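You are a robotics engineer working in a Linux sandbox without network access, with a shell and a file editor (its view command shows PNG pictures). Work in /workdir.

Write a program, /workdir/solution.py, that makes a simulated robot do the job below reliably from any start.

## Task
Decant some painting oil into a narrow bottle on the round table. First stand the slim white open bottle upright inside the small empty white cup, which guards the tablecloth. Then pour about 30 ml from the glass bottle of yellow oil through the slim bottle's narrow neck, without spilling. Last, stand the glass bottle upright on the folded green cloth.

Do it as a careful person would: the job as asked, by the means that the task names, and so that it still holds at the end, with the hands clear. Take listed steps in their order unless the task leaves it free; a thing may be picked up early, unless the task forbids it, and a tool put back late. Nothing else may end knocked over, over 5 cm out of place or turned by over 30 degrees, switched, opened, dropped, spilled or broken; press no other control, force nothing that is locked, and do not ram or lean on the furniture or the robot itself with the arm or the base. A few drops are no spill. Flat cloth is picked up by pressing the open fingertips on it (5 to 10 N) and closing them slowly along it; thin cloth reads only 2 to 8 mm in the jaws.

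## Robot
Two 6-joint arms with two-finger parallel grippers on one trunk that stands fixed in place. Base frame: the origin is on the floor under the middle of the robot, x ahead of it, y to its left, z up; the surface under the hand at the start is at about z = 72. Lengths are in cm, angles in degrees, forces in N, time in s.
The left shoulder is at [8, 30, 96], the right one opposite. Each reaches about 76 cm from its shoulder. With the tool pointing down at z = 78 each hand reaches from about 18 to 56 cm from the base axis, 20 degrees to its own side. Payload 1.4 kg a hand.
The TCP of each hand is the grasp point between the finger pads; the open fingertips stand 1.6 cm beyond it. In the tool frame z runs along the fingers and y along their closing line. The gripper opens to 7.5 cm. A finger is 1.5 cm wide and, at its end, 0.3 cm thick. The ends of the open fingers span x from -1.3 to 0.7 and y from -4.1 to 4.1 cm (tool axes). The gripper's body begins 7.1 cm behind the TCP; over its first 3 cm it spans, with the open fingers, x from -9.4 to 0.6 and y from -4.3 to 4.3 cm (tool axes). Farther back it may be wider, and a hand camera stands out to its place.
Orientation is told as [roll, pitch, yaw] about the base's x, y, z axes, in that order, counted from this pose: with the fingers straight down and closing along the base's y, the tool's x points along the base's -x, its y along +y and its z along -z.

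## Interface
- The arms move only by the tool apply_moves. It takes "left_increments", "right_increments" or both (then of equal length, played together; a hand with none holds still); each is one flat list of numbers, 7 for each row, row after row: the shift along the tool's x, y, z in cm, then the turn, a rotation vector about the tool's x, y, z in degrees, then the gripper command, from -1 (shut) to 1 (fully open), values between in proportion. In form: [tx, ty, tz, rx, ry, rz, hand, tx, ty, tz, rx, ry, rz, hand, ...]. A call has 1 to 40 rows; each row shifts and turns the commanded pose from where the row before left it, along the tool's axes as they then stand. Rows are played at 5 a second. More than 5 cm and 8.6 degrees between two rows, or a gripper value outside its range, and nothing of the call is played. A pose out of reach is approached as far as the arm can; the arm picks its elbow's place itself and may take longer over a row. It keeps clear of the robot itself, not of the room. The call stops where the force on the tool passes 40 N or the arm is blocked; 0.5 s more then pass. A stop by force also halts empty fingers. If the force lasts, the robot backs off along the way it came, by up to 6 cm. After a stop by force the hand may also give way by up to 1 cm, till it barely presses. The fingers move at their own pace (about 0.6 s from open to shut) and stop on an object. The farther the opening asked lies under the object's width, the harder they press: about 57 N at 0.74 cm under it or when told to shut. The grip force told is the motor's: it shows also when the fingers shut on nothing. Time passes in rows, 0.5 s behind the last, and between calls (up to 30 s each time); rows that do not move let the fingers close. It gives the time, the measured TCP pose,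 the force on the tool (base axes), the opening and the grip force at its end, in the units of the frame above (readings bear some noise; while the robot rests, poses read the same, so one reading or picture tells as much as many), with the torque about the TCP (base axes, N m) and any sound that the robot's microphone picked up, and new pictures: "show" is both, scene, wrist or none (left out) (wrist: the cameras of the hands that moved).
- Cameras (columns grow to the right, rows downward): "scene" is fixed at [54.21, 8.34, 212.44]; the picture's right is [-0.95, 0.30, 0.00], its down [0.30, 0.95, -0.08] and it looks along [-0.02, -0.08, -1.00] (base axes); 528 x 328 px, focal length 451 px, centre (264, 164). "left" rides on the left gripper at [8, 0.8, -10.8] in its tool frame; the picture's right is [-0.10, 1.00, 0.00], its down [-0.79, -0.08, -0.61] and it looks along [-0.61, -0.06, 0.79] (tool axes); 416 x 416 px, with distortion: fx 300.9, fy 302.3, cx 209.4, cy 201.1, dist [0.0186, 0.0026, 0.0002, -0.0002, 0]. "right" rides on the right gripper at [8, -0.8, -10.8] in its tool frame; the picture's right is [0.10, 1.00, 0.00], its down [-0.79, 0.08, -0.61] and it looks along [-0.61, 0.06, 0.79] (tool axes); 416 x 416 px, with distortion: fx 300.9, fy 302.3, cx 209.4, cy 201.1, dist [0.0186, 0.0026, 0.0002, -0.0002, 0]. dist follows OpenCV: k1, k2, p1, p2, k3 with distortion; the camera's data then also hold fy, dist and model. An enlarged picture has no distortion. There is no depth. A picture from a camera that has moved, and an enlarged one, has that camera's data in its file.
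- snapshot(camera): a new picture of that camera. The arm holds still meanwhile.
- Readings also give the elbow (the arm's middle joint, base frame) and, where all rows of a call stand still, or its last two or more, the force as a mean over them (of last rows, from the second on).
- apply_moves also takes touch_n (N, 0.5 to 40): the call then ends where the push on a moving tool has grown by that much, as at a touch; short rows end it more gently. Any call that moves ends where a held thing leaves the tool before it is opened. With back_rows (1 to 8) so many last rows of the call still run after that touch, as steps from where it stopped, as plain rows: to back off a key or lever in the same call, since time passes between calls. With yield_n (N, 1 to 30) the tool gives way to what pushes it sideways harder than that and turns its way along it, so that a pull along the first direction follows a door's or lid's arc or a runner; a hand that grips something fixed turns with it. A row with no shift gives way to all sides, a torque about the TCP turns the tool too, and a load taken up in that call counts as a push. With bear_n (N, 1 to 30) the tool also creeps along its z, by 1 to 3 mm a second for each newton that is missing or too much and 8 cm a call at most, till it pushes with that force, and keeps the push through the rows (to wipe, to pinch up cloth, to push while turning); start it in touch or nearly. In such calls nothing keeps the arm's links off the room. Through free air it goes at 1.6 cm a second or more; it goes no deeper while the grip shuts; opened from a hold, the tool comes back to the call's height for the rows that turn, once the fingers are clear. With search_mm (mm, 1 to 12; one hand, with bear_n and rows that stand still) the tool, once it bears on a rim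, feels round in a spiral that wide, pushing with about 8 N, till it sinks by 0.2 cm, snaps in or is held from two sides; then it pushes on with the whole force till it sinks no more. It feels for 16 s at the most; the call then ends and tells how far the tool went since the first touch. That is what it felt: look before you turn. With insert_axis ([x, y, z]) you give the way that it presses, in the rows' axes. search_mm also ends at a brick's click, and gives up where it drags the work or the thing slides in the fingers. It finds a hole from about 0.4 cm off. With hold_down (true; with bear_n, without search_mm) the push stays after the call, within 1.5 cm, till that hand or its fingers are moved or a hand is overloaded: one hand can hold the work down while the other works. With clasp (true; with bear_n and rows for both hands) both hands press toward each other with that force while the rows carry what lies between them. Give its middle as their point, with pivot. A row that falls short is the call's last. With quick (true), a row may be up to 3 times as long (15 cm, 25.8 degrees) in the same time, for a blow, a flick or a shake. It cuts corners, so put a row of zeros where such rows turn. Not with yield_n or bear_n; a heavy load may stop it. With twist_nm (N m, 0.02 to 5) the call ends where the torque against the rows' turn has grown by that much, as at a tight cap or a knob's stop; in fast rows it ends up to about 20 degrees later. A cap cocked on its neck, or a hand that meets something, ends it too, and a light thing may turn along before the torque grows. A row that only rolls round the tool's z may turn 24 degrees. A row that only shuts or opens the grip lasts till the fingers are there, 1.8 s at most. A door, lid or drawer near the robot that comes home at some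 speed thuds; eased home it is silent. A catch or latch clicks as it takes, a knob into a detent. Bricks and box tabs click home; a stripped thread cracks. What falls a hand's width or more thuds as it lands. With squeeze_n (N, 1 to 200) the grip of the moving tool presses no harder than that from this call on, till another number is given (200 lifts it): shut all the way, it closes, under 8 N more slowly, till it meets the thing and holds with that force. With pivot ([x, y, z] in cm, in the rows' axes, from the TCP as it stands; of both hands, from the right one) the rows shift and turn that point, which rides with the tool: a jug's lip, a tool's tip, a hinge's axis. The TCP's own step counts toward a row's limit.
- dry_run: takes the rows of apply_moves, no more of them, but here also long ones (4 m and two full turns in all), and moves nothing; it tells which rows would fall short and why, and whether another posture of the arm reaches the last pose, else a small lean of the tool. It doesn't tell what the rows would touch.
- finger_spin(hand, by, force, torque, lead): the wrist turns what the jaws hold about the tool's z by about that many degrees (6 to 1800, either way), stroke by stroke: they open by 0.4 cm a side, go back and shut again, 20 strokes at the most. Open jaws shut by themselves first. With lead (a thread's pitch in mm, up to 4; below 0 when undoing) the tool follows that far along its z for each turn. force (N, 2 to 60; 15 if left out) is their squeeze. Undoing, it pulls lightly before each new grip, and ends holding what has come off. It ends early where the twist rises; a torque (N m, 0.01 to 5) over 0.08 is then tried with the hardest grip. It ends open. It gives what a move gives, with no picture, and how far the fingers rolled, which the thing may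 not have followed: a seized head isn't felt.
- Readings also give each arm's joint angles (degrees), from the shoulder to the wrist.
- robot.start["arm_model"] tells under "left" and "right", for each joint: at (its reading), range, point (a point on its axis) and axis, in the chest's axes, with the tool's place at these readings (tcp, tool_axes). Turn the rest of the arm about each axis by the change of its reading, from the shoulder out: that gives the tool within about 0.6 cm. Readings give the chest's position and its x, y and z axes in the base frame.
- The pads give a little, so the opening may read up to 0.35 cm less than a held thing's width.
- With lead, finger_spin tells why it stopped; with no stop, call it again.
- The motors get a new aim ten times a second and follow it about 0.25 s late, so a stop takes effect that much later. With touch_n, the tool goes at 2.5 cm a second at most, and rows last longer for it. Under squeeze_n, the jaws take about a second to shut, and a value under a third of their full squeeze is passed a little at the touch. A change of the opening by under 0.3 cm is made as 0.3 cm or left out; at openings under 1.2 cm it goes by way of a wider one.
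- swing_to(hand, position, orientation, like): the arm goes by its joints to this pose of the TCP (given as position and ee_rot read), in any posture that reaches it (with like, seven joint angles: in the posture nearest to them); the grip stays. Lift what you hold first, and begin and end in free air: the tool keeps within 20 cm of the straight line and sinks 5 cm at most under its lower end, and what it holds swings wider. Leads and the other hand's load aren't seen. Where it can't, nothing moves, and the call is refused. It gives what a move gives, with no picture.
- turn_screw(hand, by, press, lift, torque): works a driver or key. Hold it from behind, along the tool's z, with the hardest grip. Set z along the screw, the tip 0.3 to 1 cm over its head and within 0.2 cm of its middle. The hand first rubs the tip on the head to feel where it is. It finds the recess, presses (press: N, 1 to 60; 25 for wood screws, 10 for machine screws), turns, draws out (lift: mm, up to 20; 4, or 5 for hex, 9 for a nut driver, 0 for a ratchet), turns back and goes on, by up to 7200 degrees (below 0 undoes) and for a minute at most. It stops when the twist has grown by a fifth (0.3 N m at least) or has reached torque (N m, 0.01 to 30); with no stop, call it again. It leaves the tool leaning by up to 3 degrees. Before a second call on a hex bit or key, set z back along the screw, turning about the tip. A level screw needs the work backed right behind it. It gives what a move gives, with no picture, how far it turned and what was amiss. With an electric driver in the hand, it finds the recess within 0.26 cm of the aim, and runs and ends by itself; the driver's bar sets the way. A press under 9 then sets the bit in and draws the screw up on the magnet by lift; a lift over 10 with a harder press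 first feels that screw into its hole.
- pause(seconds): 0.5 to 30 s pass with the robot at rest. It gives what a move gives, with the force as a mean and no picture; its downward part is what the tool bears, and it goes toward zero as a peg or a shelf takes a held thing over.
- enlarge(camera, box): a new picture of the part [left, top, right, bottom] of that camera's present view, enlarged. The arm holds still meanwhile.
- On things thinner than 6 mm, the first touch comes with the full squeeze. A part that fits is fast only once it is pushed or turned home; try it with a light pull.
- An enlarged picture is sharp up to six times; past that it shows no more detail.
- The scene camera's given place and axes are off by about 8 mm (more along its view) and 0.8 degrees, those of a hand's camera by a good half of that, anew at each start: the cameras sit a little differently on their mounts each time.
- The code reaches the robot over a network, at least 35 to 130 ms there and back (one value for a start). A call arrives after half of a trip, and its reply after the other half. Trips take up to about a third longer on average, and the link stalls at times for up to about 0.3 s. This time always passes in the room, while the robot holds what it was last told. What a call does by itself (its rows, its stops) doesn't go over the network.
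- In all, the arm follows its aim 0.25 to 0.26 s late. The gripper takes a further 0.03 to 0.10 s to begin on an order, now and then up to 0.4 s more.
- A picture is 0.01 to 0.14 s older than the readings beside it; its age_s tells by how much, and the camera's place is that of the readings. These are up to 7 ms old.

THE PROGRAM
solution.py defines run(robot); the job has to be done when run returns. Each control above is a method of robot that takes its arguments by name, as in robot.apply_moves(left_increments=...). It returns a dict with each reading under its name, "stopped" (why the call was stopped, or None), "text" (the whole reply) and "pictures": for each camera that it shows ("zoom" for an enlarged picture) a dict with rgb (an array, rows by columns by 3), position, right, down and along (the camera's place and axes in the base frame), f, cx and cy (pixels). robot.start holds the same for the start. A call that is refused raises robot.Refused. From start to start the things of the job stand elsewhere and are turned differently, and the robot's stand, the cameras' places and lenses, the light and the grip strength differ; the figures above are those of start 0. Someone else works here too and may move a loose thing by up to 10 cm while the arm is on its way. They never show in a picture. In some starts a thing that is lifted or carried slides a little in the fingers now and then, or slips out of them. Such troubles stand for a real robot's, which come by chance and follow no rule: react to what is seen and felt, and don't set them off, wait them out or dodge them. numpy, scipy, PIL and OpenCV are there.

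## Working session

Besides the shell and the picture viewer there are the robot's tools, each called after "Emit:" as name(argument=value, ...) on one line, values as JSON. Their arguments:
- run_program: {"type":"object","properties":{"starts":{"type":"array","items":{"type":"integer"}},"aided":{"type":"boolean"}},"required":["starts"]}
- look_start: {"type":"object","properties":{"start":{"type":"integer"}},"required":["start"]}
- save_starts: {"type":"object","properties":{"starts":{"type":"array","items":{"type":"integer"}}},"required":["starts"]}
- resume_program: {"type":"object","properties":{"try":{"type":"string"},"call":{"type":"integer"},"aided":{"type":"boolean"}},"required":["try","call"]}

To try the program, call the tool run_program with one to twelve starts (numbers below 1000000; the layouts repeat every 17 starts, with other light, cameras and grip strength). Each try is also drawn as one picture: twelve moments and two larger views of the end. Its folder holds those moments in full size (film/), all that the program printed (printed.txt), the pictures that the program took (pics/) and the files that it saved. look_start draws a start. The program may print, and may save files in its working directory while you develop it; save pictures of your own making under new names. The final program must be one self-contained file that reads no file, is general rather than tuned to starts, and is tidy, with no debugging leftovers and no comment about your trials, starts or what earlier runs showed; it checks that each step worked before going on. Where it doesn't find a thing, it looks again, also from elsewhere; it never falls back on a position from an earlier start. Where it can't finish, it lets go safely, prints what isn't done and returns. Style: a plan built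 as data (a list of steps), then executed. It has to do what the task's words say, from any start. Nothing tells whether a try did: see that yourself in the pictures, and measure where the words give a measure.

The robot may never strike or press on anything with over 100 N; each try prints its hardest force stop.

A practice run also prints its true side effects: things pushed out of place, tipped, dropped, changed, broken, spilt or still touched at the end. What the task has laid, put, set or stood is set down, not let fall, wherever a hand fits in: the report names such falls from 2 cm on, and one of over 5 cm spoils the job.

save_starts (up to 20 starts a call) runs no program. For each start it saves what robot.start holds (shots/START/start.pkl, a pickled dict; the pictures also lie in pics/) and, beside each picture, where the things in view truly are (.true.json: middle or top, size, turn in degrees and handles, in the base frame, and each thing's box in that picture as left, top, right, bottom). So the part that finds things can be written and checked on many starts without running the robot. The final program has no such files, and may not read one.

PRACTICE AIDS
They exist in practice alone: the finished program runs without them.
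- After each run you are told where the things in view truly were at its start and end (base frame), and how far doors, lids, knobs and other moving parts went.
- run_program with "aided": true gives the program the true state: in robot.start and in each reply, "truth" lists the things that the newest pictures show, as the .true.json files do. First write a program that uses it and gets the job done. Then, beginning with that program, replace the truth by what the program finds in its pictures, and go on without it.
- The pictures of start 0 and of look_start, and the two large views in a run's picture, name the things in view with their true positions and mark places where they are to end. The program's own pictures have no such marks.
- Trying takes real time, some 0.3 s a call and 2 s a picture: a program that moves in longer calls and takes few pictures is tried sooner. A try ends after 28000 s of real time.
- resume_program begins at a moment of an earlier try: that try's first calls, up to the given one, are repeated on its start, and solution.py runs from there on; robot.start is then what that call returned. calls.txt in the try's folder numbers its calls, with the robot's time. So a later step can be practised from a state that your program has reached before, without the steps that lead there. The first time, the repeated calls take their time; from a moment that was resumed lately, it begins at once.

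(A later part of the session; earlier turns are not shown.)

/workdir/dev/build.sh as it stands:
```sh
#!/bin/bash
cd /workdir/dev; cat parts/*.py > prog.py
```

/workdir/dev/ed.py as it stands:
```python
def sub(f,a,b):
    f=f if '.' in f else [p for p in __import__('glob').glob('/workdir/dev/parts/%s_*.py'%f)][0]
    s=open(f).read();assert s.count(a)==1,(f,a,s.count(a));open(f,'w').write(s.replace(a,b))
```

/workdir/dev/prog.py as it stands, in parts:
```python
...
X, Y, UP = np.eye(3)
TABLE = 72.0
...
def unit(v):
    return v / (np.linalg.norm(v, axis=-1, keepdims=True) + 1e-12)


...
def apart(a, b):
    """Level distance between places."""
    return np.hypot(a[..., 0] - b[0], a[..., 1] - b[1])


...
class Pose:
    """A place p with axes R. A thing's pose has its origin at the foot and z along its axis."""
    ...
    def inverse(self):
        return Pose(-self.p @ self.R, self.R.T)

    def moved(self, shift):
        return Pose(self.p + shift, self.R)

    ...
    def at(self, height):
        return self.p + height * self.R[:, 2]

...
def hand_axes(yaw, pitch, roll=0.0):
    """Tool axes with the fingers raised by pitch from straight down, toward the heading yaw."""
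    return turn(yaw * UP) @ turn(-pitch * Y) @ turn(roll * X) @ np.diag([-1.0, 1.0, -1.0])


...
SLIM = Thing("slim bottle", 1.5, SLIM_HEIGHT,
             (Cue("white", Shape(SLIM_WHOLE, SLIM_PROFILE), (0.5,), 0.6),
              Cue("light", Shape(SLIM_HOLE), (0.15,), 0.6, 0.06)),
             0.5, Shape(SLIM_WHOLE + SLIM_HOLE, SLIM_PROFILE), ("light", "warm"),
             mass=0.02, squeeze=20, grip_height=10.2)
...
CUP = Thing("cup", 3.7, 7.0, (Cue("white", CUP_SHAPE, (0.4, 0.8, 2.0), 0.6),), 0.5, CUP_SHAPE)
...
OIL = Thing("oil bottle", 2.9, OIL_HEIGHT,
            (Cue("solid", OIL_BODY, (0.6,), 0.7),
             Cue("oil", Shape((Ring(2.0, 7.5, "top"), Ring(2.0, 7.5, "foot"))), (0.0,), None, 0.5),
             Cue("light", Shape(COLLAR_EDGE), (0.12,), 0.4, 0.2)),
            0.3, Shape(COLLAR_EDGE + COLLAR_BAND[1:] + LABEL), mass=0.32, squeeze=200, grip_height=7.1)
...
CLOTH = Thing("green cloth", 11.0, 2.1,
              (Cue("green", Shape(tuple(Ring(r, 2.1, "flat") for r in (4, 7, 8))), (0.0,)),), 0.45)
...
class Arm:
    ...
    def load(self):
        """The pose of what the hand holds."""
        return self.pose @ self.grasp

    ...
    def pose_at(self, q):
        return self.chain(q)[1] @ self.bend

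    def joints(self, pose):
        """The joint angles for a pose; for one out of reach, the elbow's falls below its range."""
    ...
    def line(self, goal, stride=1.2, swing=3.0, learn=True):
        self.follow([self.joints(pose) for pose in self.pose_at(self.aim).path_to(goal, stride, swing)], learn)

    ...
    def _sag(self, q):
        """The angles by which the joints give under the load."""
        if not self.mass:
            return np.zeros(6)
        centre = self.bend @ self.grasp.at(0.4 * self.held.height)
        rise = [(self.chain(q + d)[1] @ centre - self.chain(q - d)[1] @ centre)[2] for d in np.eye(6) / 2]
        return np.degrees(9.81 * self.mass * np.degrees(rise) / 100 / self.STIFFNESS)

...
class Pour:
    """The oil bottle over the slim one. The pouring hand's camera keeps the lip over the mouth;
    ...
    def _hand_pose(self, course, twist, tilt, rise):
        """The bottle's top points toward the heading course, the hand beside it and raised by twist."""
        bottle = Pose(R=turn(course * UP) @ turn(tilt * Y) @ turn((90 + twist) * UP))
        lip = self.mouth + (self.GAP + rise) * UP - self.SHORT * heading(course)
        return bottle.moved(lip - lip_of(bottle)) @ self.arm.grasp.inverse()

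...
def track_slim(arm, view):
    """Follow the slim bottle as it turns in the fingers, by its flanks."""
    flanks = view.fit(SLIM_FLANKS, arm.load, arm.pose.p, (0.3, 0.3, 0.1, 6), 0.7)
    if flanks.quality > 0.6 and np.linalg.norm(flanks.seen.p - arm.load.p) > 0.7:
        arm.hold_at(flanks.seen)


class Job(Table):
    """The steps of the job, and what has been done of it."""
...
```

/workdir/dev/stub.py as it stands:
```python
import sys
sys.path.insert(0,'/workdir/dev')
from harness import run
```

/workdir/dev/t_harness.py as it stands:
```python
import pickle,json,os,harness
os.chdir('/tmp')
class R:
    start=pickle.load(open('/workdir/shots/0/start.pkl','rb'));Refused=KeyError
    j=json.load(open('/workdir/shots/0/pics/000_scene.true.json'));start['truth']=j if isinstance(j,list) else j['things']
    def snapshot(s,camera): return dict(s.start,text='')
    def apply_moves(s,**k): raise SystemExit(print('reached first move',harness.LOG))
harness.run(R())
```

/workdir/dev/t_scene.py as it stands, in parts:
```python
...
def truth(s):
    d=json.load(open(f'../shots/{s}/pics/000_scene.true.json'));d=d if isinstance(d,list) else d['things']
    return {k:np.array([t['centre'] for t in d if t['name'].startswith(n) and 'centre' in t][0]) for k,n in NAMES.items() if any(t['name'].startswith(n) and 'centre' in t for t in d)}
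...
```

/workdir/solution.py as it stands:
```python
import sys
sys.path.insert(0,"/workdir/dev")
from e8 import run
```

```bash
cd /workdir/dev; cat t_scene.py | head -20; cat > t_stance.py <<'EOF'
import pickle,sys
from prog import *
from t_scene import truth
np.set_printoptions(suppress=True,linewidth=200,precision=1)
def setup(s):
    class R: start=pickle.load(open(f'../shots/{s}/start.pkl','rb'))
    J=Job(R);T=truth(s);J.places={t:np.array([*T[t][:2],TABLE]) for t in(CUP,CLOTH)};J.places[SLIM]=J.places[CUP].copy();J.nested=True
    J.origins[OIL]=np.array([*T[OIL][:2],TABLE])
    a=J.right;a.held=OIL;a.mass=.32
    hand=Pose([0,0,7.1],hand_axes(270,42-90));g=hand.inverse();axis=unit(g.R[:,2]*[1,0,1]);toward=unit(axis*axis[2]-UP)
    a.grasp=Pose(g.at(10)-10*axis,np.stack([toward,np.cross(axis,toward),axis],1));J.link.readings['right_opening']=5.6
    J.left.aim=J.left.joints(Pose(J.left.base*[0,1.1,0]+[31,0,TABLE+27],hand_axes(0,0)))
    return J
if __name__=='__main__':
  for s in range(17):
    J=setup(s);a=J.right;P=Pour(J,a,J.left);o='%2d %s now %d %d %d |'%(s,J.places[CUP][:2],P.course,P.twist,P.first_tilt)
    q=a.joints(P._hand_pose(P.course,P.twist,78,0));o+=' %.1f |'%np.linalg.norm(a._sag(q))
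    for tw in(5,15,25,35,45):
        best=None
        for c in range(110,200,5):
            qs=[a.joints(P._hand_pose(c,tw,t,r)) for t,r in((52,2.6),(70,2),(90,0))];sl=min(map(a.slack,qs))
            n=max(np.linalg.norm(a._sag(q)) for q in qs)
            w=min(sl,10)/12-max(0,n-3.6)-abs(c-150)/150
            if best is None or w>best[0]: best=(w,c,sl,n)
        o+=' %d: c%d sl%3.0f n%.1f |'%(tw,*best[1:])
    print(o)
EOF
python t_stance.py
```

```text
import pickle,json,sys,time
from prog import *
np.set_printoptions(suppress=True,linewidth=200,precision=2)
NAMES={SLIM:'empty var',CUP:'mixing',OIL:'linseed',CLOTH:'folded'}
def truth(s):
    d=json.load(open(f'../shots/{s}/pics/000_scene.true.json'));d=d if isinstance(d,list) else d['things']
    return {k:np.array([t['centre'] for t in d if t['name'].startswith(n) and 'centre' in t][0]) for k,n in NAMES.items() if any(t['name'].startswith(n) and 'centre' in t for t in d)}
if __name__=='__main__':
  for s in range(17):
    st=pickle.load(open(f'../shots/{s}/start.pkl','rb'));v=View(st['pictures']['scene']);T=truth(s);o=''
    feet=grid([57,5,TABLE],(X,28,0.4),(Y,32,0.4));t0=time.time()
    for th in(SLIM,CUP,OIL):
        sc=v.match(th,feet);d=np.hypot(*(feet-T[th])[:,:2].T);i=np.argmax(np.where(d<4,sc,-9));j=np.argmax(np.where(d>6,sc,-9))
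        o+=' | %.2f %s next %.2f %s'%(sc[i],(feet[i]-T[th])[:2].round(1),sc[j],feet[j][:2].round(0))
    print(s,o,'%.1fs'%(time.time()-t0))
 0 [59.4 11.3] now 160 10 58 | 4.8 | 5: c170 sl  9 n4.8 | 15: c155 sl  9 n4.9 | 25: c145 sl 10 n4.6 | 35: c135 sl  6 n4.1 | 45: c125 sl-23 n3.5 |
 1 [56.1 16.1] now 165 10 58 | 4.8 | 5: c170 sl  7 n4.9 | 15: c160 sl  9 n4.9 | 25: c150 sl  9 n4.6 | 35: c135 sl  4 n4.0 | 45: c130 sl-23 n3.5 |
 2 [55.9  3.5] now 170 5 52 | 4.5 | 5: c190 sl 11 n3.9 | 15: c180 sl 12 n4.2 | 25: c170 sl 13 n4.4 | 35: c135 sl 12 n4.2 | 45: c125 sl 10 n3.5 |
 3 [58.3  5.4] now 170 5 52 | 4.5 | 5: c180 sl 11 n4.3 | 15: c170 sl 12 n4.6 | 25: c150 sl 17 n4.7 | 35: c135 sl 12 n4.2 | 45: c125 sl  9 n3.6 |
 4 [64.6  1.1] now 150 15 52 | 4.7 | 5: c160 sl 10 n4.8 | 15: c150 sl 13 n4.8 | 25: c140 sl 12 n4.7 | 35: c125 sl  8 n4.1 | 45: c115 sl  3 n3.5 |
 5 [62.7  7.6] now 155 10 58 | 4.8 | 5: c165 sl  7 n4.8 | 15: c150 sl  9 n4.9 | 25: c140 sl  9 n4.6 | 35: c130 sl  4 n4.1 | 45: c120 sl-23 n3.5 |
 6 [58.   6.6] now 170 5 52 | 4.6 | 5: c180 sl 11 n4.4 | 15: c170 sl 12 n4.6 | 25: c145 sl 12 n4.6 | 35: c135 sl 11 n4.2 | 45: c130 sl 11 n3.7 |
 7 [62.6  9.1] now 150 15 58 | 4.7 | 5: c160 sl  6 n4.9 | 15: c150 sl  8 n4.9 | 25: c140 sl  8 n4.6 | 35: c125 sl  2 n3.9 | 45: c125 sl-23 n3.5 |
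 8 [58.1  9.7] now 165 10 52 | 4.7 | 5: c175 sl 11 n4.6 | 15: c165 sl 12 n4.8 | 25: c145 sl 10 n4.6 | 35: c140 sl 11 n4.2 | 45: c125 sl  6 n3.5 |
 9 [66.8  6.7] now 150 5 64 | 4.9 | 5: c150 sl  2 n5.0 | 15: c140 sl  3 n4.9 | 25: c125 sl -2 n4.3 | 35: c110 sl-23 n3.5 | 45: c125 sl-23 n3.6 |
10 [61.1 17.5] now 150 5 64 | 4.9 | 5: c155 sl -1 n5.0 | 15: c140 sl -4 n4.7 | 25: c115 sl-23 n3.7 | 35: c120 sl-23 n3.5 | 45: c135 sl-23 n3.6 |
11 [58.3  5.7] now 170 5 52 | 4.5 | 5: c180 sl 11 n4.3 | 15: c170 sl 12 n4.6 | 25: c150 sl 17 n4.7 | 35: c135 sl 12 n4.2 | 45: c130 sl 11 n3.7 |
12 [55.3 13.2] now 170 10 52 | 4.7 | 5: c180 sl 10 n4.6 | 15: c170 sl 11 n4.7 | 25: c150 sl 11 n4.6 | 35: c140 sl 10 n4.1 | 45: c130 sl  7 n3.5 |
13 [52.2  2.7] now 170 5 52 | 4.5 | 5: c195 sl 18 n3.7 | 15: c190 sl 14 n3.9 | 25: c185 sl 10 n4.0 | 35: c135 sl 12 n4.1 | 45: c130 sl 14 n3.6 |
14 [58.1  8.1] now 165 10 52 | 4.6 | 5: c175 sl 13 n4.6 | 15: c170 sl  9 n4.6 | 25: c145 sl 11 n4.6 | 35: c135 sl 10 n4.1 | 45: c130 sl  8 n3.7 |
15 [61.4  6.1] now 155 15 52 | 4.7 | 5: c170 sl 10 n4.6 | 15: c160 sl 10 n4.8 | 25: c145 sl 13 n4.7 | 35: c135 sl  9 n4.2 | 45: c120 sl  5 n3.5 |
16 [64.5 14.3] now 145 5 64 | 4.9 | 5: c145 sl -4 n5.0 | 15: c135 sl -5 n4.7 | 25: c110 sl-23 n3.6 | 35: c115 sl-23 n3.5 | 45: c130 sl-23 n3.6 |
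```

```bash
cd /workdir; ls -la runs/032_start120 runs/033_start120 | head -50; cat runs/033_start120/printed.txt | head -40; cat runs/030*/printed.txt | tail -30
```

```text
runs/032_start120:
total 24848
drwxr-xr-x  4 agent agent     4096 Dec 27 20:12 .
drwxr-xr-x 81 agent agent     4096 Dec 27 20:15 ..
-rw-r--r--  1 agent agent     2334 Jan  1  1970 calls.txt
drwxr-xr-x  2 agent agent     4096 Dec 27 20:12 film
-rw-r--r--  1 agent agent  1959134 Jan  1  1970 film.png
drwxr-xr-x  2 agent agent     4096 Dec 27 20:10 pics
-rw-r--r--  1 agent agent      774 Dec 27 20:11 printed.txt
-rw-r--r--  1 agent agent       69 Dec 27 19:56 solution.py
-rw-r--r--  1 agent agent 23434976 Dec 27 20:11 trace.pkl
-rw-r--r--  1 agent agent    16384 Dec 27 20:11 trace.txt

runs/033_start120:
total 1892
drwxr-xr-x  3 agent agent    4096 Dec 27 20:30 .
drwxr-xr-x 81 agent agent    4096 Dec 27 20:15 ..
-rw-r--r--  1 agent agent    1810 Jan  1  1970 calls.txt
drwxr-xr-x  2 agent agent    4096 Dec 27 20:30 film
-rw-r--r--  1 agent agent 1911833 Jan  1  1970 film.png
-rw-r--r--  1 agent agent    1156 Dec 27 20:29 printed.txt
-rw-r--r--  1 agent agent      64 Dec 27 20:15 solution.py
[ 32.6  70.2  48.6  -0.1   8.1 105.8]
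rests 4
[ 0  0 -1] dt 2.4 gap 4.21 ang 6.5 mv 0.56 [-1.  -1.7 -3.9  0.6  0.5] |F| 5.6 
[-1  0  0] dt 2.4 gap 4.10 ang 6.4 mv 0.55 [-1.5 -0.6 -4.4  0.6  0.5] |F| 5.8 
[-1  0 -1] dt 2.4 gap 4.61 ang 7.0 mv 0.54 [-1.8 -0.6 -4.7  0.5  0.6] |F| 3.7 
[-1 -1 -1] dt 2.4 gap 4.28 ang 6.4 mv 1.87 [-1.5 -1.  -4.   0.7  0.4] |F| 5.9 
[ 1 -1 -1] dt 2.5 gap 4.03 ang 6.4 mv 0.97 [-1.4 -0.5 -4.5  0.9  0.4] |F| 3.3 
[-1  1 -1] dt 2.4 gap 4.61 ang 6.8 mv 0.50 [-1.7 -1.  -4.1  0.8  0.5] |F| 6.0 
[1 1 1] dt 2.4 gap 4.15 ang 6.7 mv 3.93 [-1.1 -1.1 -4.4  0.9  0.4] |F| 9.2 
rests 1
[ 0  0 -1] dt 1.8 gap 3.38 ang 5.8 mv 0.36 [-0.8 -0.8 -4.2  0.9  0.5] |F| 7.5 
[-1  0  0] dt 1.8 gap 4.95 ang 7.0 mv 0.33 [-1.8 -1.3 -3.9  0.8  0.5] |F| 14.3 
[-1  0 -1] dt 2.0 gap 4.82 ang 6.7 mv 0.33 [-2.  -1.  -3.7  0.8  0.5] |F| 5.4 
[-1 -1 -1] dt 1.8 gap 4.45 ang 6.6 mv 1.71 [-1.3 -1.5 -3.7  0.9  0.6] |F| 8.4 
[ 1 -1 -1] dt 1.8 gap 3.79 ang 5.9 mv 0.71 [-0.9 -1.3 -3.8  0.8  0.5] |F| 4.6 
[-1  1 -1] dt 1.8 gap 4.14 ang 6.3 mv 0.08 [-1.4 -1.  -3.9  1.2  0.4] |F| 2.5 
[1 1 1] dt 1.9 gap 3.72 ang 6.0 mv 3.49 [-1.  -0.9 -4.   1.1  0.5] |F| 12.9 
[ 35.2  65.4  60.2 -15.9  -2.3  99.2] [-0.39 -1.92 -0.99 -3.97  0.01  0.53]
goto dt 3.1 gap 3.11 ang 5.1 mv 5.58 [-0.6 -1.1 -3.4  0.3  0.8] ft [-0.5 -0.3 -1.3] |F| 1.2 
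plain
0 dt 0.8 gap 3.61 ang 5.8 mv 0.22 [-0.8 -1.1 -3.8  0.2  0.8] ft [-1.1 -1.  -3.6] |F| 3.6 
1 dt 0.7 gap 3.98 ang 6.3 mv 0.10 [-0.9 -1.3 -3.9  0.3  0.8] ft [-0.4 -0.5 -2. ] |F| 2.5 
2 dt 0.9 gap 4.23 ang 6.6 mv 0.05 [-1.  -1.4 -4.   0.3  0.7] ft [-1.2 -1.1 -4. ] |F| 3.8 
3 dt 0.7 gap 4.49 ang 6.9 mv 0.04 [-1.2 -1.4 -4.2  0.3  0.8] ft [-1.8 -1.4 -5.6] |F| 4.3 
4 dt 1.0 gap 4.83 ang 7.2 mv 0.05 [-1.4 -1.5 -4.3  0.3  0.8] ft [-0.4 -0.8 -3.3] |F| 5.0 
5 dt 0.7 gap 4.96 ang 7.4 mv 0.16 [-1.5 -1.4 -4.4  0.2  0.8] ft [-2.  -2.1 -7.7] |F| 8.9 
6 dt 0.8 gap 5.11 ang 7.6 mv 0.14 [-1.7 -1.2 -4.7  0.2  0.8] ft [-1.7 -1.6 -6.2] |F| 5.6 
7 dt 1.2 gap 8.29 ang 13.2 mv 2.90 [-2.4 -1.8 -8.9  0.2  1.1] ft [-0.3 -0.1 -0.1] |F| 1.3 ): the arm was blocked; the comm
resync [ 0.3 -1.2 -0.6 -2.4  0.9  0.1]
goto dt 3.1 gap 3.42 ang 4.6 mv 2.78 [-1.2 -1.3 -1.8  1.2  0.7] ft [-0.8 -0.4 -1.5] |F| 2.1 
quick
0 dt 0.8 gap 4.02 ang 5.4 mv 0.04 [-1.4 -1.5 -2.2  1.3  0.8] ft [-1.2 -1.  -3.6] |F| 3.1 
1 dt 1.3 gap 7.61 ang 11.4 mv 3.06 [-2.4 -2.1 -6.7  1.4  1.1] ft [-0.8 -0.4 -1.4] |F| 2.1 ): the arm was blocked; the comm
resync [ 0.2 -1.  -0.5 -1.8  0.7 -0. ]
goto dt 3.0 gap 2.49 ang 3.2 mv 4.05 [-1.  -0.8 -1.2  1.   0.5] ft [ 0.5 -0.3 -0.7] |F| 6.8 
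touch
0 dt 0.8 gap 3.22 ang 4.1 mv 0.20 [-1.3 -1.  -1.6  1.1  0.4] ft [-0.8 -0.8 -3. ] |F| 2.9 
1 dt 0.8 gap 3.74 ang 4.7 mv 0.05 [-1.6 -1.1 -1.9  1.   0.3] ft [-1.6 -0.8 -3.5] |F| 4.0 
2 dt 1.2 gap 7.32 ang 10.7 mv 3.05 [-2.7 -1.4 -6.4  1.   0.7] ft [-0.6 -0.3 -1. ] |F| 1.9 ): the arm was blocked; the comm
resync [-0.3 -0.5 -0.2 -0.6 -0.5 -0.4]
goto dt 2.9 gap 0.99 ang 1.4 mv 4.69 [ 0.1 -1.2 -0.3  0.1  0.2] ft [-0.6 -0.2 -0.7] |F| 2.6 
yield
0 dt 0.8 gap 1.51 ang 2.0 mv 0.04 [-0.1 -1.2 -0.6  0.1  0.2] ft [-1.  -0.7 -2.7] |F| 2.1 
1 dt 0.7 gap 2.05 ang 2.6 mv 0.04 [-0.4 -1.5 -0.8  0.1  0.2] ft [-1.7 -1.3 -4.6] |F| 3.8 
2 dt 0.8 gap 2.69 ang 3.2 mv 0.07 [-0.7 -1.8 -0.7  0.1  0.2] ft [-1.5 -0.7 -3.2] |F| 4.6 
3 dt 1.2 gap 6.45 ang 9.4 mv 3.19 [-1.7 -2.4 -5.2  0.3  0.5] ft [-0.4 -0.3 -0.9] |F| 0.9 ): the arm was blocked; the comm
resync [ 0.3 -0.6 -0.3 -1.2  0.9 -0.2]
```

```bash
cd /workdir; for s in 103 121; do echo == $s; awk '/STANCE/{f=1} /stand the oil/{f=0} f' runs/032_start$s/trace.txt | grep "GAP\| r [0-9]* at" | paste - - | sed -E 's/ +/ /g; s/GAP.*lead [0-9.]+//; s/F \[[^]]*\]//; s/t[0-9]+//g; s/at \[[^]]*\]//; s/op.*//' | cut -c1-220; done
```

```text
== 103
55   q [-0.1 -1. -0.8 -3.9 0.4 0.2] sag [ 0. -1.6 -1. -4. 0.4 0.6] trim [-0.2 -0.1 0.2] [ 0.3 -0.5 0.1] 
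56  r 51  err [ 0.03 -0.02 -0.29] dq [ 0. 0.3 -0.4 0.5 -0.3 0.1] sl 12 
59  r 4  err [ 0.06 0.11 -0.38] dq [ 0.1 0.7 -0.8 0.3 -0. -0.1] sl 15 
62  r 3  err [ 0.1 -0.07 -0.56] dq [-0.1 0.7 -0.5 0.4 -0.1 0.1] sl 17 
65  r 2  err [-0.23 -0.19 -1.05] dq [ 0. 0.3 1. -0.3 -0.2 0.1] sl 18 
68  r 2  err [-0.12 -0.13 0.12] dq [-0. -0.6 0.8 0. 0.1 0. ] sl 18 
71  r 1  err [ 0.02 -0.06 0.65] dq [-0. -0.7 0.4 -0.1 -0.1 0. ] sl 18 
75  r 2  err [ 0.29 -0.11 0.7 ] dq [-0.3 -0.2 -0.7 0.3 0.3 -0.2] sl 19 
78  r 1  err [0.14 0.1 0.29] dq [-0. 0.2 -0.7 0.1 0. 0.2] sl 19 
81  r 1  err [-0. -0.07 -0.35] dq [-0.1 0.2 -0. 0.3 0.1 -0.2] sl 19 
84  r 1  err [ 0.02 0.05 -0.26] dq [-0. 0.4 -0.3 -0. 0.1 -0.1] sl 19 
87  r 1  err [-0.01 0.1 -0.38] dq [ 0. 0.5 -0.5 0.3 0.2 0.1] sl 19 
90  r 1  err [-0.25 0.08 -0.43] dq [ 0.2 0. 0.6 -0.3 -0.1 -0.1] sl 19 
93  r 1  err [ 0.12 -0.04 0.2 ] dq [-0.1 0. -0.2 -0.2 -0.1 0.1] sl 20 
96  r 1  err [-0.14 -0.05 -0.11] dq [ 0.1 -0.3 0.7 -0.3 -0.1 0.1] sl 20 
99  r 1  err [-0.06 -0.06 0.03] dq [-0.1 -0.3 0.3 0.2 0.2 0. ] sl 20 
102  r 1  err [ 0.05 -0.03 0.36] dq [-0. -0.3 0.2 -0.4 -0.2 0. ] sl 20 
105  r 1  err [ 0.01 -0.03 0.32] dq [-0. -0.3 0.1 -0.1 0.1 -0. ] sl 20 
108  r 4  err [ 0.15 -0.05 0.3 ] dq [-0.1 -0.1 -0. -0.6 -0.2 -0.3] sl 18 
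111  r 3  err [-0.15 -0.04 -0.3 ] dq [ 0.1 -0.1 0.5 0.1 -0. 0.1] sl 18 
114  r 2  err [ 0.06 -0.07 0.15] dq [-0.1 -0.1 0.1 -0.2 0.2 0.1] sl 19 
117  r 1  err [0.05 0.02 0.23] dq [-0. -0. -0.1 -0.2 0.1 0.1] sl 19 
120  r 8  err [-0.16 0.05 0.36] dq [ 0.2 -0.7 0.4 0.3 -0.3 -0.2] sl 11 
== 121
74   q [-0.2 -1. -0.7 -3.7 1.2 0.3] sag [ 0. -1.4 -0.9 -3.3 1.1 0.4] trim [ 0.1 -0.3 0.2] [ 0.2 -0.3 -0.3] 
75  r 48  err [-0.08 -0. -0.75] dq [ 0.1 0.5 -0.1 0.7 -0.6 -0.2] sl 13 
78  r 4  err [ 0.12 -0.3 -0.32] dq [-0.3 0.4 -0.2 -0.1 0.2 -0.2] sl 16 
81  r 4  err [-0.18 0.18 -0.06] dq [ 0.2 -0.2 0.1 0.6 -0.1 -0.1] sl 18 
84  r 4  err [ 0.01 -0.14 -0.27] dq [-0.1 0.2 0.1 0. -0.1 0.1] sl 20 
87  r 2  err [ 0.02 -0.06 0.04] dq [-0. -0.1 0. 0.3 -0. -0.1] sl 21 
90  r 2  err [ 0.08 -0.07 0.13] dq [-0.1 -0.1 0.1 -0.3 -0.1 0. ] sl 22 
93  r 2  err [ 0.04 0.06 -0.06] dq [ 0.1 0.3 -0.2 -0.3 -0. -0. ] sl 22 
97  r 2  err [-0.26 0.05 -0.5 ] dq [ 0.1 0.1 0.7 -0.3 -0.2 0.1] sl 23 
100  r 1  err [-0.08 -0.11 -0.35] dq [-0.1 0.1 0.1 0.4 0.2 -0.3] sl 24 
103  r 1  err [ 0.01 -0.02 0.16] dq [-0. -0.1 0.1 -0.1 0. 0. ] sl 24 
106  r 1  err [0.03 0.08 0.16] dq [ 0.1 -0.1 -0.2 0.1 -0.1 -0.1] sl 24 
109  r 1  err [0.09 0.15 0.38] dq [ 0.1 -0.2 -0.3 0.1 -0.1 0.3] sl 25 
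112  r 1  err [0.01 0.03 0.1 ] dq [ 0. 0. -0.1 -0.2 0.1 -0.1] sl 25 
115  r 1  err [ 0.08 -0.03 0.24] dq [-0. -0.1 -0. -0.2 -0.1 -0.1] sl 25 
118  r 1  err [-0.03 -0. -0.13] dq [-0. 0.2 -0. -0.2 0.1 0. ] sl 25 
121  r 1  err [-0.03 0.01 -0.12] dq [ 0. 0.1 0.1 -0.1 -0.1 0.1] sl 26 
124  r 1  err [-0.06 0.01 -0.04] dq [ 0. -0. 0.2 -0.1 0. 0.1] sl 26 
127  r 1  err [ 0.02 -0.1 -0.03] dq [-0.1 0. 0. 0. 0.1 0.1] sl 26 
130  r 1  err [ 0.03 -0.05 -0.07] dq [-0. 0.1 -0. 0. -0. 0. ] sl 26 
133  r 1  err [0.15 0.06 0.29] dq [-0. -0. -0.6 0.3 0. -0.2] sl 26 
136  r 5  err [-0.01 0.02 0.01] dq [ 0. -0. 0.1 -0.1 -0.1 -0.2] sl 21 
139  r 2  err [ 0.01 -0.18 -0.13] dq [-0.2 0. 0.2 0.1 0.1 -0.1] sl 23 
142  r 2  err [ 0.01 -0.13 -0.26] dq [-0.1 0.3 0. -0.1 0.2 0. ] sl 23 
145  r 2  err [-0.01 0.03 0.08] dq [ 0. -0. -0. -0.2 0.1 0.1] sl 24 
148  r 10  err [-0.03 -0.05 0.07] dq [-0. -0.2 0.2 -0. -0. -0. ] sl 14 
```

```bash
cd /workdir; for s in 103 121; do echo == $s; awk '/STANCE/{f=1} /stand the oil/{f=0} f' runs/032_start$s/trace.txt | grep "GAP" | sed -E 's/ +/ /g; s/GAP.*lead [0-9.]+//; s/F \[[^]]*\]//; s/t[0-9]+//g' | cut -c1-220 | awk 'NR%2==0'; done
```

```text
== 103
56   q [-0.1 -1. -0.8 -3.9 0.4 0.2] sag [ 0. -1.6 -1. -4. 0.4 0.6] trim [-0.2 -0.1 0.2] [ 0.3 -0.5 0.1] 
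62   q [-0.1 -1.9 -0. -4.2 0.3 0.2] sag [ 0. -1.6 -1.1 -4.2 0.2 0.6] trim [-0.5 0.2 -0.3] [-0.4 0.2 -0.1] 
68   q [-0.1 -1.2 -1.5 -4. 0.3 0.2] sag [ 0. -1.6 -1.1 -4.3 0.2 0.6] trim [-0.8 0.1 -0.3] [-1. -0.1 -0.2] 
75   q [ 0.2 -0.9 -0.7 -4.3 0.1 0.4] sag [ 0. -1.6 -1.1 -4.3 0.1 0.6] trim [-0.2 -0.4 -0.3] [-0.3 -0.7 -0.1] 
81   q [ 0.1 -1.4 -0.5 -4.4 0.2 0.4] sag [ 0. -1.6 -1.1 -4.3 0.1 0.6] trim [-0.1 0. -0.5] [-0.4 0.2 -0.3] 
87   q [ 0.1 -1.9 0.1 -4.6 -0.1 0.3] sag [ 0. -1.6 -1.1 -4.4 0.1 0.6] trim [-0.5 0.1 -0.7] [-0.6 0.4 -0.3] 
93   q [ 0. -1.6 -0.3 -4. 0.2 0.3] sag [ 0. -1.6 -1.1 -4.4 0.1 0.6] trim [-0.9 0.1 -0.7] [-0.7 0.3 -0.3] 
99   q [ 0. -1.2 -1.1 -4.3 -0. 0.3] sag [ 0. -1.6 -1.1 -4.4 0.1 0.6] trim [-0.7 0. -0.4] [-0.7 -0.1 -0.2] 
105   q [ 0. -0.9 -1.1 -3.9 0.1 0.3] sag [ 0. -1.6 -1.1 -4.4 0.1 0.6] trim [-0.6 -0.3 -0.2] [-0.3 -0.2 -0.2] 
111   q [-0. -0.9 -1.5 -3.7 0.2 0.3] sag [ 0. -1.6 -1.1 -4.3 0.1 0.6] trim [-0.4 -0.3 0. ] [-0.1 -0.2 0.2] 
117   q [ 0.1 -0.9 -1.2 -3.4 -0. 0.2] sag [ 0. -1.6 -1.1 -4.3 0.1 0.6] trim [-0.3 -0.5 0.1] [-0. -0.6 0.3] 
== 121
75   q [-0.2 -1. -0.7 -3.7 1.2 0.3] sag [ 0. -1.4 -0.9 -3.3 1.1 0.4] trim [ 0.1 -0.3 0.2] [ 0.2 -0.3 -0.3] 
81   q [-0.2 -0.9 -0.8 -4. 0.7 0.5] sag [ 0. -1.4 -0.9 -3.5 0.9 0.5] trim [-0.2 -0.2 -0.2] [-0.4 -0.1 -0.5] 
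87   q [ 0.1 -0.9 -0.8 -4.2 0.5 0.6] sag [ 0. -1.5 -0.9 -3.7 0.7 0.5] trim [-0.2 -0.2 -0.6] [-0.4 -0.2 -0.7] 
93   q [ 0. -1.2 -0.7 -3.6 0.5 0.6] sag [ 0. -1.5 -0.9 -3.7 0.6 0.5] trim [-0.1 -0.2 -0.6] [-0.3 -0.2 -0.7] 
100   q [ 0.2 -1.2 -1.2 -4.1 0.3 0.8] sag [ 0. -1.5 -0.9 -3.8 0.5 0.6] trim [-0.2 -0.4 -0.2] [-0.4 -0.5 -0.5] 
106   q [-0. -1. -1. -3.9 0.4 0.8] sag [ 0. -1.5 -0.9 -3.8 0.5 0.6] trim [-0.2 -0.5 -0.4] [-0.4 -0.6 -0.6] 
112   q [-0. -1. -0.8 -3.7 0.3 0.6] sag [ 0. -1.5 -0.9 -3.8 0.5 0.6] trim [-0.2 -0.3 -0.5] [-0.3 -0.3 -0.6] 
118   q [ 0. -1.2 -0.8 -3.6 0.3 0.6] sag [ 0. -1.5 -0.9 -3.8 0.4 0.6] trim [-0.2 -0.3 -0.3] [-0.3 -0.2 -0.5] 
124   q [-0. -1.1 -1. -3.6 0.3 0.5] sag [ 0. -1.5 -0.9 -3.9 0.4 0.6] trim [-0.3 -0.3 -0.1] [-0.5 -0.3 -0.4] 
130   q [ 0. -1.2 -0.9 -3.7 0.3 0.5] sag [ 0. -1.5 -0.9 -3.9 0.4 0.6] trim [-0.3 -0.4 -0. ] [-0.4 -0.4 -0.4] 
136   q [-0. -1.1 -0.8 -3.4 0.6 0.7] sag [ 0. -1.5 -0.9 -3.7 0.7 0.5] trim [-0.3 -0. -0. ] [-0.4 -0.2 -0.4] 
142   q [ 0.2 -1.4 -0.9 -3.4 0.2 0.6] sag [ 0. -1.5 -0.9 -3.8 0.6 0.6] trim [-0.3 -0.1 -0. ] [-0.4 -0.3 -0.3] 
148   q [ 0.1 -0.9 -1.1 -2.9 0.8 0.4] sag [ 0. -1.4 -0.9 -3.2 1.2 0.4] trim [-0.4 -0.1 0.2] [-0.5 -0.3 -0.3] 
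```

```bash
cd /workdir/dev; cat > /tmp/e.py <<'EOF'
from ed import sub
sub('d','FRICTION_PER_KG = np.array([0.45, 1.4, 0.2, 0.9, 0.25, 0.1])','FRICTION_PER_KG = np.array([0.45, 1.6, 0.5, 1.7, 0.25, 0.1])')
sub('d','''        one that holds them there, friction bearing a share of the load, so the arm does not count as blocked."""
        friction, sag = self.FRICTION + self.mass * self.FRICTION_PER_KG, self._sag(q)
        if way is None:
            way = -np.clip(sag / friction, -0.7, 0.7)
        q = q + sag + way * friction + ((1 - way) * self.trim[0] + (1 + way) * self.trim[1]) / 2
''','''        one that just holds them there, friction bearing what it can, so the arm does not count as blocked."""
        friction, sag, trim = self.FRICTION + self.mass * self.FRICTION_PER_KG, self._sag(q), self.trim
        if way is None:
            way, trim = -np.clip(sag / friction, -1, 1), np.sort(trim, 0)
        q = q + sag + way * friction + ((1 - way) * trim[0] + (1 + way) * trim[1]) / 2
''')
sub('g','''        for _ in range(4):
            view = arm.view()
            track_slim(arm, view)''','''        for allowance in (0.4, 0.45, 0.5, 0.6, 0.7, 0.8):
            view = arm.view()
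            track_slim(arm, view)''')
sub('g','''            if np.linalg.norm(miss) < 0.45:
                break
            arm.line(arm.pose_at(arm.aim).moved(miss), 0.4)''','''            if np.linalg.norm(miss) < allowance:
                break
            arm.line(arm.pose_at(arm.aim).moved(0.8 * miss), 0.4, learn=False)''')
EOF
PYTHONPATH=. python /tmp/e.py; ./build.sh; awk '$1>=17 && $1<=27' ../runs/032_start121/trace.txt | grep -v inhand | cut -c1-200
```

```text
17 t37   flanks q 1.00 foot [ 0.19  0.05 -0.01] d [ 0.04 -0.04 -0.01]
18 t46 l 30 at [55.3  4.  91.8] err [-0.09  0.11 -0.17] dq [ 0.1 -0.   0.3  0.  -0.3  0.1] sl 27 op 2.91 T [55.4  3.7 89.4] 2
19 t50 l 10 at [55.4  4.  86.6] err [0.01 0.17 0.13] dq [ 0.1 -0.2  0.   0.3  0.2 -0.2] sl 31 op 2.91 T [55.4  3.7 84.2] 2
20 t50   flanks q 0.90 foot [-0.05  0.05  0.  ] d [-0.03 -0.03  0.  ]
20 t50   see RIM sc 0.99 q 1.00 (1.00 1.00) d [ 0.77 -0.12  0.24] lean [ 0.2 -0.2  0. ] true-place [-0.25 -0.2  -0.24]
21 t51 l 3 at [56.3  3.5 86.5] err [ 0.18 -0.07  0.01] dq [-0.   0.2 -0.3 -0.3  0.1  0. ] sl 29 op 2.91 T [56.4  3.2 84.1] 1
22 t51   flanks q 0.89 foot [0.14 0.02 0.  ] d [ 0.02 -0.06 -0.  ]
22 t51   see RIM sc 0.84 q 1.00 (1.00 1.00) d [-0.12  0.12 -0.06] lean [ 0.2 -0.1 -0. ] true-place [-0.13 -0.33 -0.18]
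23 t53 l 2 at [55.6  4.  86.2] err [-0.14  0.04 -0.33] dq [ 0.   0.1  0.4 -0.3 -0.1 -0.1] sl 30 op 2.91 T [55.7  3.7 83.7] 2
24 t53   flanks q 0.89 foot [0.13 0.06 0.  ] d [ 0.02 -0.01 -0.  ]
24 t53   see RIM sc 1.00 q 1.00 (1.00 1.00) d [-0.01 -0.13 -0.01] lean [ 0.3 -0.1 -0. ] true-place [-0.12 -0.19 -0.17]
25 t56 l 2 at [56.3  3.7 86.8] err [0.12 0.04 0.29] dq [ 0.1 -0.3  0.1 -0.2 -0.  -0.1] sl 29 op 2.91 T [56.4  3.3 84.4] 2
26 t56   flanks q 0.94 foot [0.14 0.06 0.  ] d [ 0.   -0.03  0.  ]
26 t56   see RIM sc 0.84 q 1.00 (1.00 1.00) d [-0.07  0.23 -0.  ] lean [ 0.1 -0.1 -0. ] true-place [-0.04 -0.42 -0.17]
27 t57 l 2 at [55.8  4.  86.3] err [ 0.01  0.06 -0.23] dq [ 0.1  0.3 -0.1  0.1 -0.1  0.1] sl 30 op 2.91 T [55.8  3.7 83.8] 2
27 t57 ## setback: the slim bottle does not line up with the cup
27 t57 ## free the hands after a setback
```

```bash
cd /workdir/dev; cat > /tmp/e.py <<'EOF'
from ed import sub
sub('g','''            miss = (cup.place - arm.load.p) * [1, 1, 0]
            if np.linalg.norm(miss) < allowance:
                break
            arm.line(arm.pose_at(arm.aim).moved(0.8 * miss), 0.4, learn=False)''','''            if apart(cup.place, arm.load.p) < allowance:
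                break
            aim = arm.pose_at(arm.aim)
            arm.line(aim.moved((cup.place - aim @ arm.grasp.p) * [1, 1, 0]), 0.4)''')
EOF
PYTHONPATH=. python /tmp/e.py; ./build.sh; ls extra.py; cp stub.py ../solution.py; python t_harness.py | cut -c1-200
```

```text
reached first move ['0 t0   see FINGERS sc 0.97 q 0.99 (0.19 0.99) d [ 0.42  0.52 -0.37] lean [ 0. -0. -0.] ', '0 t0 mount left [ 0.41 -0.52 -0.37]', '0 t0   see FINGERS sc 0.98 q 0.99 (0.64 0.99) d [ls: cannot access 'extra.py': No such file or directory
```

Emit:
run_program(starts=[120,137,1,112], aided=true)

```text
start 120: the program ran to its end; ended at 225 s after 137 calls; force stops 0; side effects: none; picture: runs/034_start120/film.png
truly, at the start (base frame, cm): empty varnish bottle middle [61.9, 24.3, 79.5], turned 75.0 degrees; mixing cup top [56.1, 16.1, 72.4], turned 48.0 degrees; linseed oil bottle middle [40.6, -0.8, 79.1], turned -131.0 degrees; folded cleaning cloth middle [53.7, -14.2, 73.0], turned -89.0 degrees; water tub middle [50.3, -41.3, 78.2], turned -153.0 degrees; mixing cup middle [56.1, 16.1, 75.5], turned 48.0 degrees; paint tube middle [65.2, -30.9, 72.7], turned 130.0 degrees; paint tube middle [66.8, -32.6, 72.7], turned 130.0 degrees; white bottle cap middle [33.9, 1.4, 73.1], turned -135.0 degrees; tube cap middle [68.8, -27.8, 73.1], turned 130.0 degrees; paint tube middle [68.4, -34.3, 72.7], turned 130.0 degrees; narrow white paintbrush middle [72.8, 28.8, 79.2], turned -157.0 degrees; tube cap middle [70.4, -29.6, 73.1], turned 130.0 degrees; paint tube middle [69.7, -36.3, 72.7], turned 130.0 degrees; red brush pot middle [73.8, 30.3, 77.0], turned -135.0 degrees; paint tube middle [71.5, -37.9, 72.7], turned 130.0 degrees
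truly, at the end (base frame, cm): empty varnish bottle middle [56.5, 16.1, 79.9], turned 44.0 degrees; mixing cup top [56.2, 16.1, 72.4], turned 48.0 degrees; linseed oil bottle middle [55.4, -14.3, 81.2], turned -153.0 degrees; folded cleaning cloth middle [53.7, -14.2, 73.0], turned -89.0 degrees; water tub middle [50.3, -41.3, 78.2], turned -153.0 degrees; mixing cup middle [56.2, 16.1, 75.5], turned 48.0 degrees; white bottle cap middle [33.9, 1.4, 73.1], turned -135.0 degrees; paint tube middle [65.2, -30.9, 72.7], turned 130.0 degrees; paint tube middle [66.8, -32.6, 72.7], turned 130.0 degrees
done, with about 30 ml poured

start 137: the program ran to its end; ended at 223 s after 140 calls; force stops 0; side effects: none; picture: runs/034_start137/film.png
truly, at the start (base frame, cm): empty varnish bottle middle [61.9, 24.3, 79.5], turned 75.0 degrees; mixing cup top [56.1, 16.1, 72.4], turned 48.0 degrees; linseed oil bottle middle [40.6, -0.8, 79.1], turned -131.0 degrees; folded cleaning cloth middle [53.7, -14.2, 73.0], turned -89.0 degrees; water tub middle [50.3, -41.3, 78.2], turned -153.0 degrees; mixing cup middle [56.1, 16.1, 75.5], turned 48.0 degrees; paint tube middle [65.2, -30.9, 72.7], turned 130.0 degrees; paint tube middle [66.8, -32.6, 72.7], turned 130.0 degrees; tube cap middle [68.8, -27.8, 73.1], turned 130.0 degrees; white bottle cap middle [33.9, 1.4, 73.1], turned -135.0 degrees; paint tube middle [68.4, -34.3, 72.7], turned 130.0 degrees; narrow white paintbrush middle [72.8, 28.8, 79.2], turned -157.0 degrees; tube cap middle [70.4, -29.6, 73.1], turned 130.0 degrees; paint tube middle [69.7, -36.3, 72.7], turned 130.0 degrees; tube cap middle [72.0, -31.3, 73.1], turned 130.0 degrees; red brush pot middle [73.8, 30.3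, 77.0], turned -135.0 degrees
truly, at the end (base frame, cm): empty varnish bottle middle [56.4, 16.0, 79.9], turned 61.0 degrees; mixing cup top [56.2, 16.1, 72.4], turned 48.0 degrees; linseed oil bottle middle [55.0, -12.8, 81.2], turned -150.0 degrees; folded cleaning cloth middle [53.7, -14.2, 73.0], turned -89.0 degrees; water tub middle [50.3, -41.3, 78.2], turned -153.0 degrees; mixing cup middle [56.2, 16.1, 75.5], turned 48.0 degrees; white bottle cap middle [33.9, 1.4, 73.1], turned -135.0 degrees; paint tube middle [65.2, -30.9, 72.7], turned 130.0 degrees; paint tube middle [66.8, -32.6, 72.7], turned 130.0 degrees
done, with about 30 ml poured

start 1: the program ran to its end; ended at 215 s after 140 calls; force stops 0; side effects: none; picture: runs/034_start1/film.png
truly, at the start (base frame, cm): empty varnish bottle middle [61.9, 24.3, 79.5], turned 75.0 degrees; mixing cup top [56.1, 16.1, 72.4], turned 48.0 degrees; linseed oil bottle middle [40.6, -0.8, 79.1], turned -131.0 degrees; folded cleaning cloth middle [53.7, -14.2, 73.0], turned -89.0 degrees; water tub middle [50.3, -41.3, 78.2], turned -153.0 degrees; mixing cup middle [56.1, 16.1, 75.5], turned 48.0 degrees; paint tube middle [65.2, -30.9, 72.7], turned 130.0 degrees; paint tube middle [66.8, -32.6, 72.7], turned 130.0 degrees; tube cap middle [68.8, -27.8, 73.1], turned 130.0 degrees; white bottle cap middle [33.9, 1.4, 73.1], turned -135.0 degrees; paint tube middle [68.4, -34.3, 72.7], turned 130.0 degrees; narrow white paintbrush middle [72.8, 28.8, 79.2], turned -157.0 degrees; tube cap middle [70.4, -29.6, 73.1], turned 130.0 degrees; paint tube middle [69.7, -36.3, 72.7], turned 130.0 degrees; tube cap middle [72.0, -31.3, 73.1], turned 130.0 degrees; red brush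 pot middle [73.8, 30.3, 77.0], turned -135.0 degrees
truly, at the end (base frame, cm): empty varnish bottle middle [56.7, 15.9, 79.9], turned 35.0 degrees; mixing cup top [56.2, 16.1, 72.4], turned 48.0 degrees; linseed oil bottle middle [54.9, -14.8, 81.2], turned -153.0 degrees; folded cleaning cloth middle [53.7, -14.2, 73.0], turned -89.0 degrees; water tub middle [50.3, -41.3, 78.2], turned -153.0 degrees; mixing cup middle [56.2, 16.1, 75.5], turned 48.0 degrees; white bottle cap middle [33.9, 1.4, 73.1], turned -135.0 degrees; paint tube middle [65.2, -30.9, 72.7], turned 130.0 degrees; paint tube middle [66.8, -32.6, 72.7], turned 130.0 degrees
done, with about 30 ml poured

start 112: the program ran to its end; ended at 258 s after 96 calls; force stops 0; side effects: none; picture: runs/034_start112/film.png
truly, at the start (base frame, cm): empty varnish bottle middle [64.2, 6.5, 79.5], turned -136.0 degrees; mixing cup top [61.1, 17.5, 72.4], turned 125.0 degrees; linseed oil bottle middle [45.4, 2.7, 79.1], turned -47.0 degrees; folded cleaning cloth middle [62.2, -19.8, 73.0], turned 130.0 degrees; water tub middle [53.9, -44.8, 78.2], turned -153.0 degrees; mixing cup middle [61.1, 17.5, 75.5], turned 125.0 degrees; white bottle cap middle [37.5, -2.1, 73.1], turned -135.0 degrees; paint tube middle [68.8, -34.4, 72.7], turned 130.0 degrees; paint tube middle [70.3, -36.1, 72.7], turned 130.0 degrees; tube cap middle [72.4, -31.4, 73.1], turned 130.0 degrees; paint tube middle [71.9, -37.9, 72.7], turned 130.0 degrees; tube cap middle [73.9, -33.1, 73.1], turned 130.0 degrees; paint tube middle [73.2, -39.8, 72.7], turned 130.0 degrees; tube cap middle [75.5, -34.9, 73.1], turned 130.0 degrees; red brush pot middle [77.3, 26.7, 77.0], turned -135.0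 degrees; paint tube middle [75.0, -41.4, 72.7], turned 130.0 degrees
truly, at the end (base frame, cm): empty varnish bottle middle [61.4, 17.6, 79.9], turned -126.0 degrees; mixing cup top [61.1, 17.5, 72.4], turned 125.0 degrees; linseed oil bottle middle [45.7, 2.8, 79.1], turned -48.0 degrees; folded cleaning cloth middle [62.2, -19.8, 73.0], turned 130.0 degrees; water tub middle [53.9, -44.8, 78.2], turned -153.0 degrees; white bottle cap middle [37.5, -2.1, 73.1], turned -135.0 degrees; mixing cup middle [61.1, 17.5, 75.5], turned 125.0 degrees
truly, parts that move: charcoal box tray slides from 0 (shut) to 82 (open) mm: 0 at the start, 0 to 0 on the way, 0 at the end
setback: the right hand's way is out of reach
setback: the right hand cannot get into place to pour
setback: the right hand cannot get into place to pour
setback: the right hand cannot get into place to pour
setback: the right hand cannot get into place to pour
not done: pour 30 ml into the slim bottle; stand the oil bottle on the cloth; take the hands clear
```

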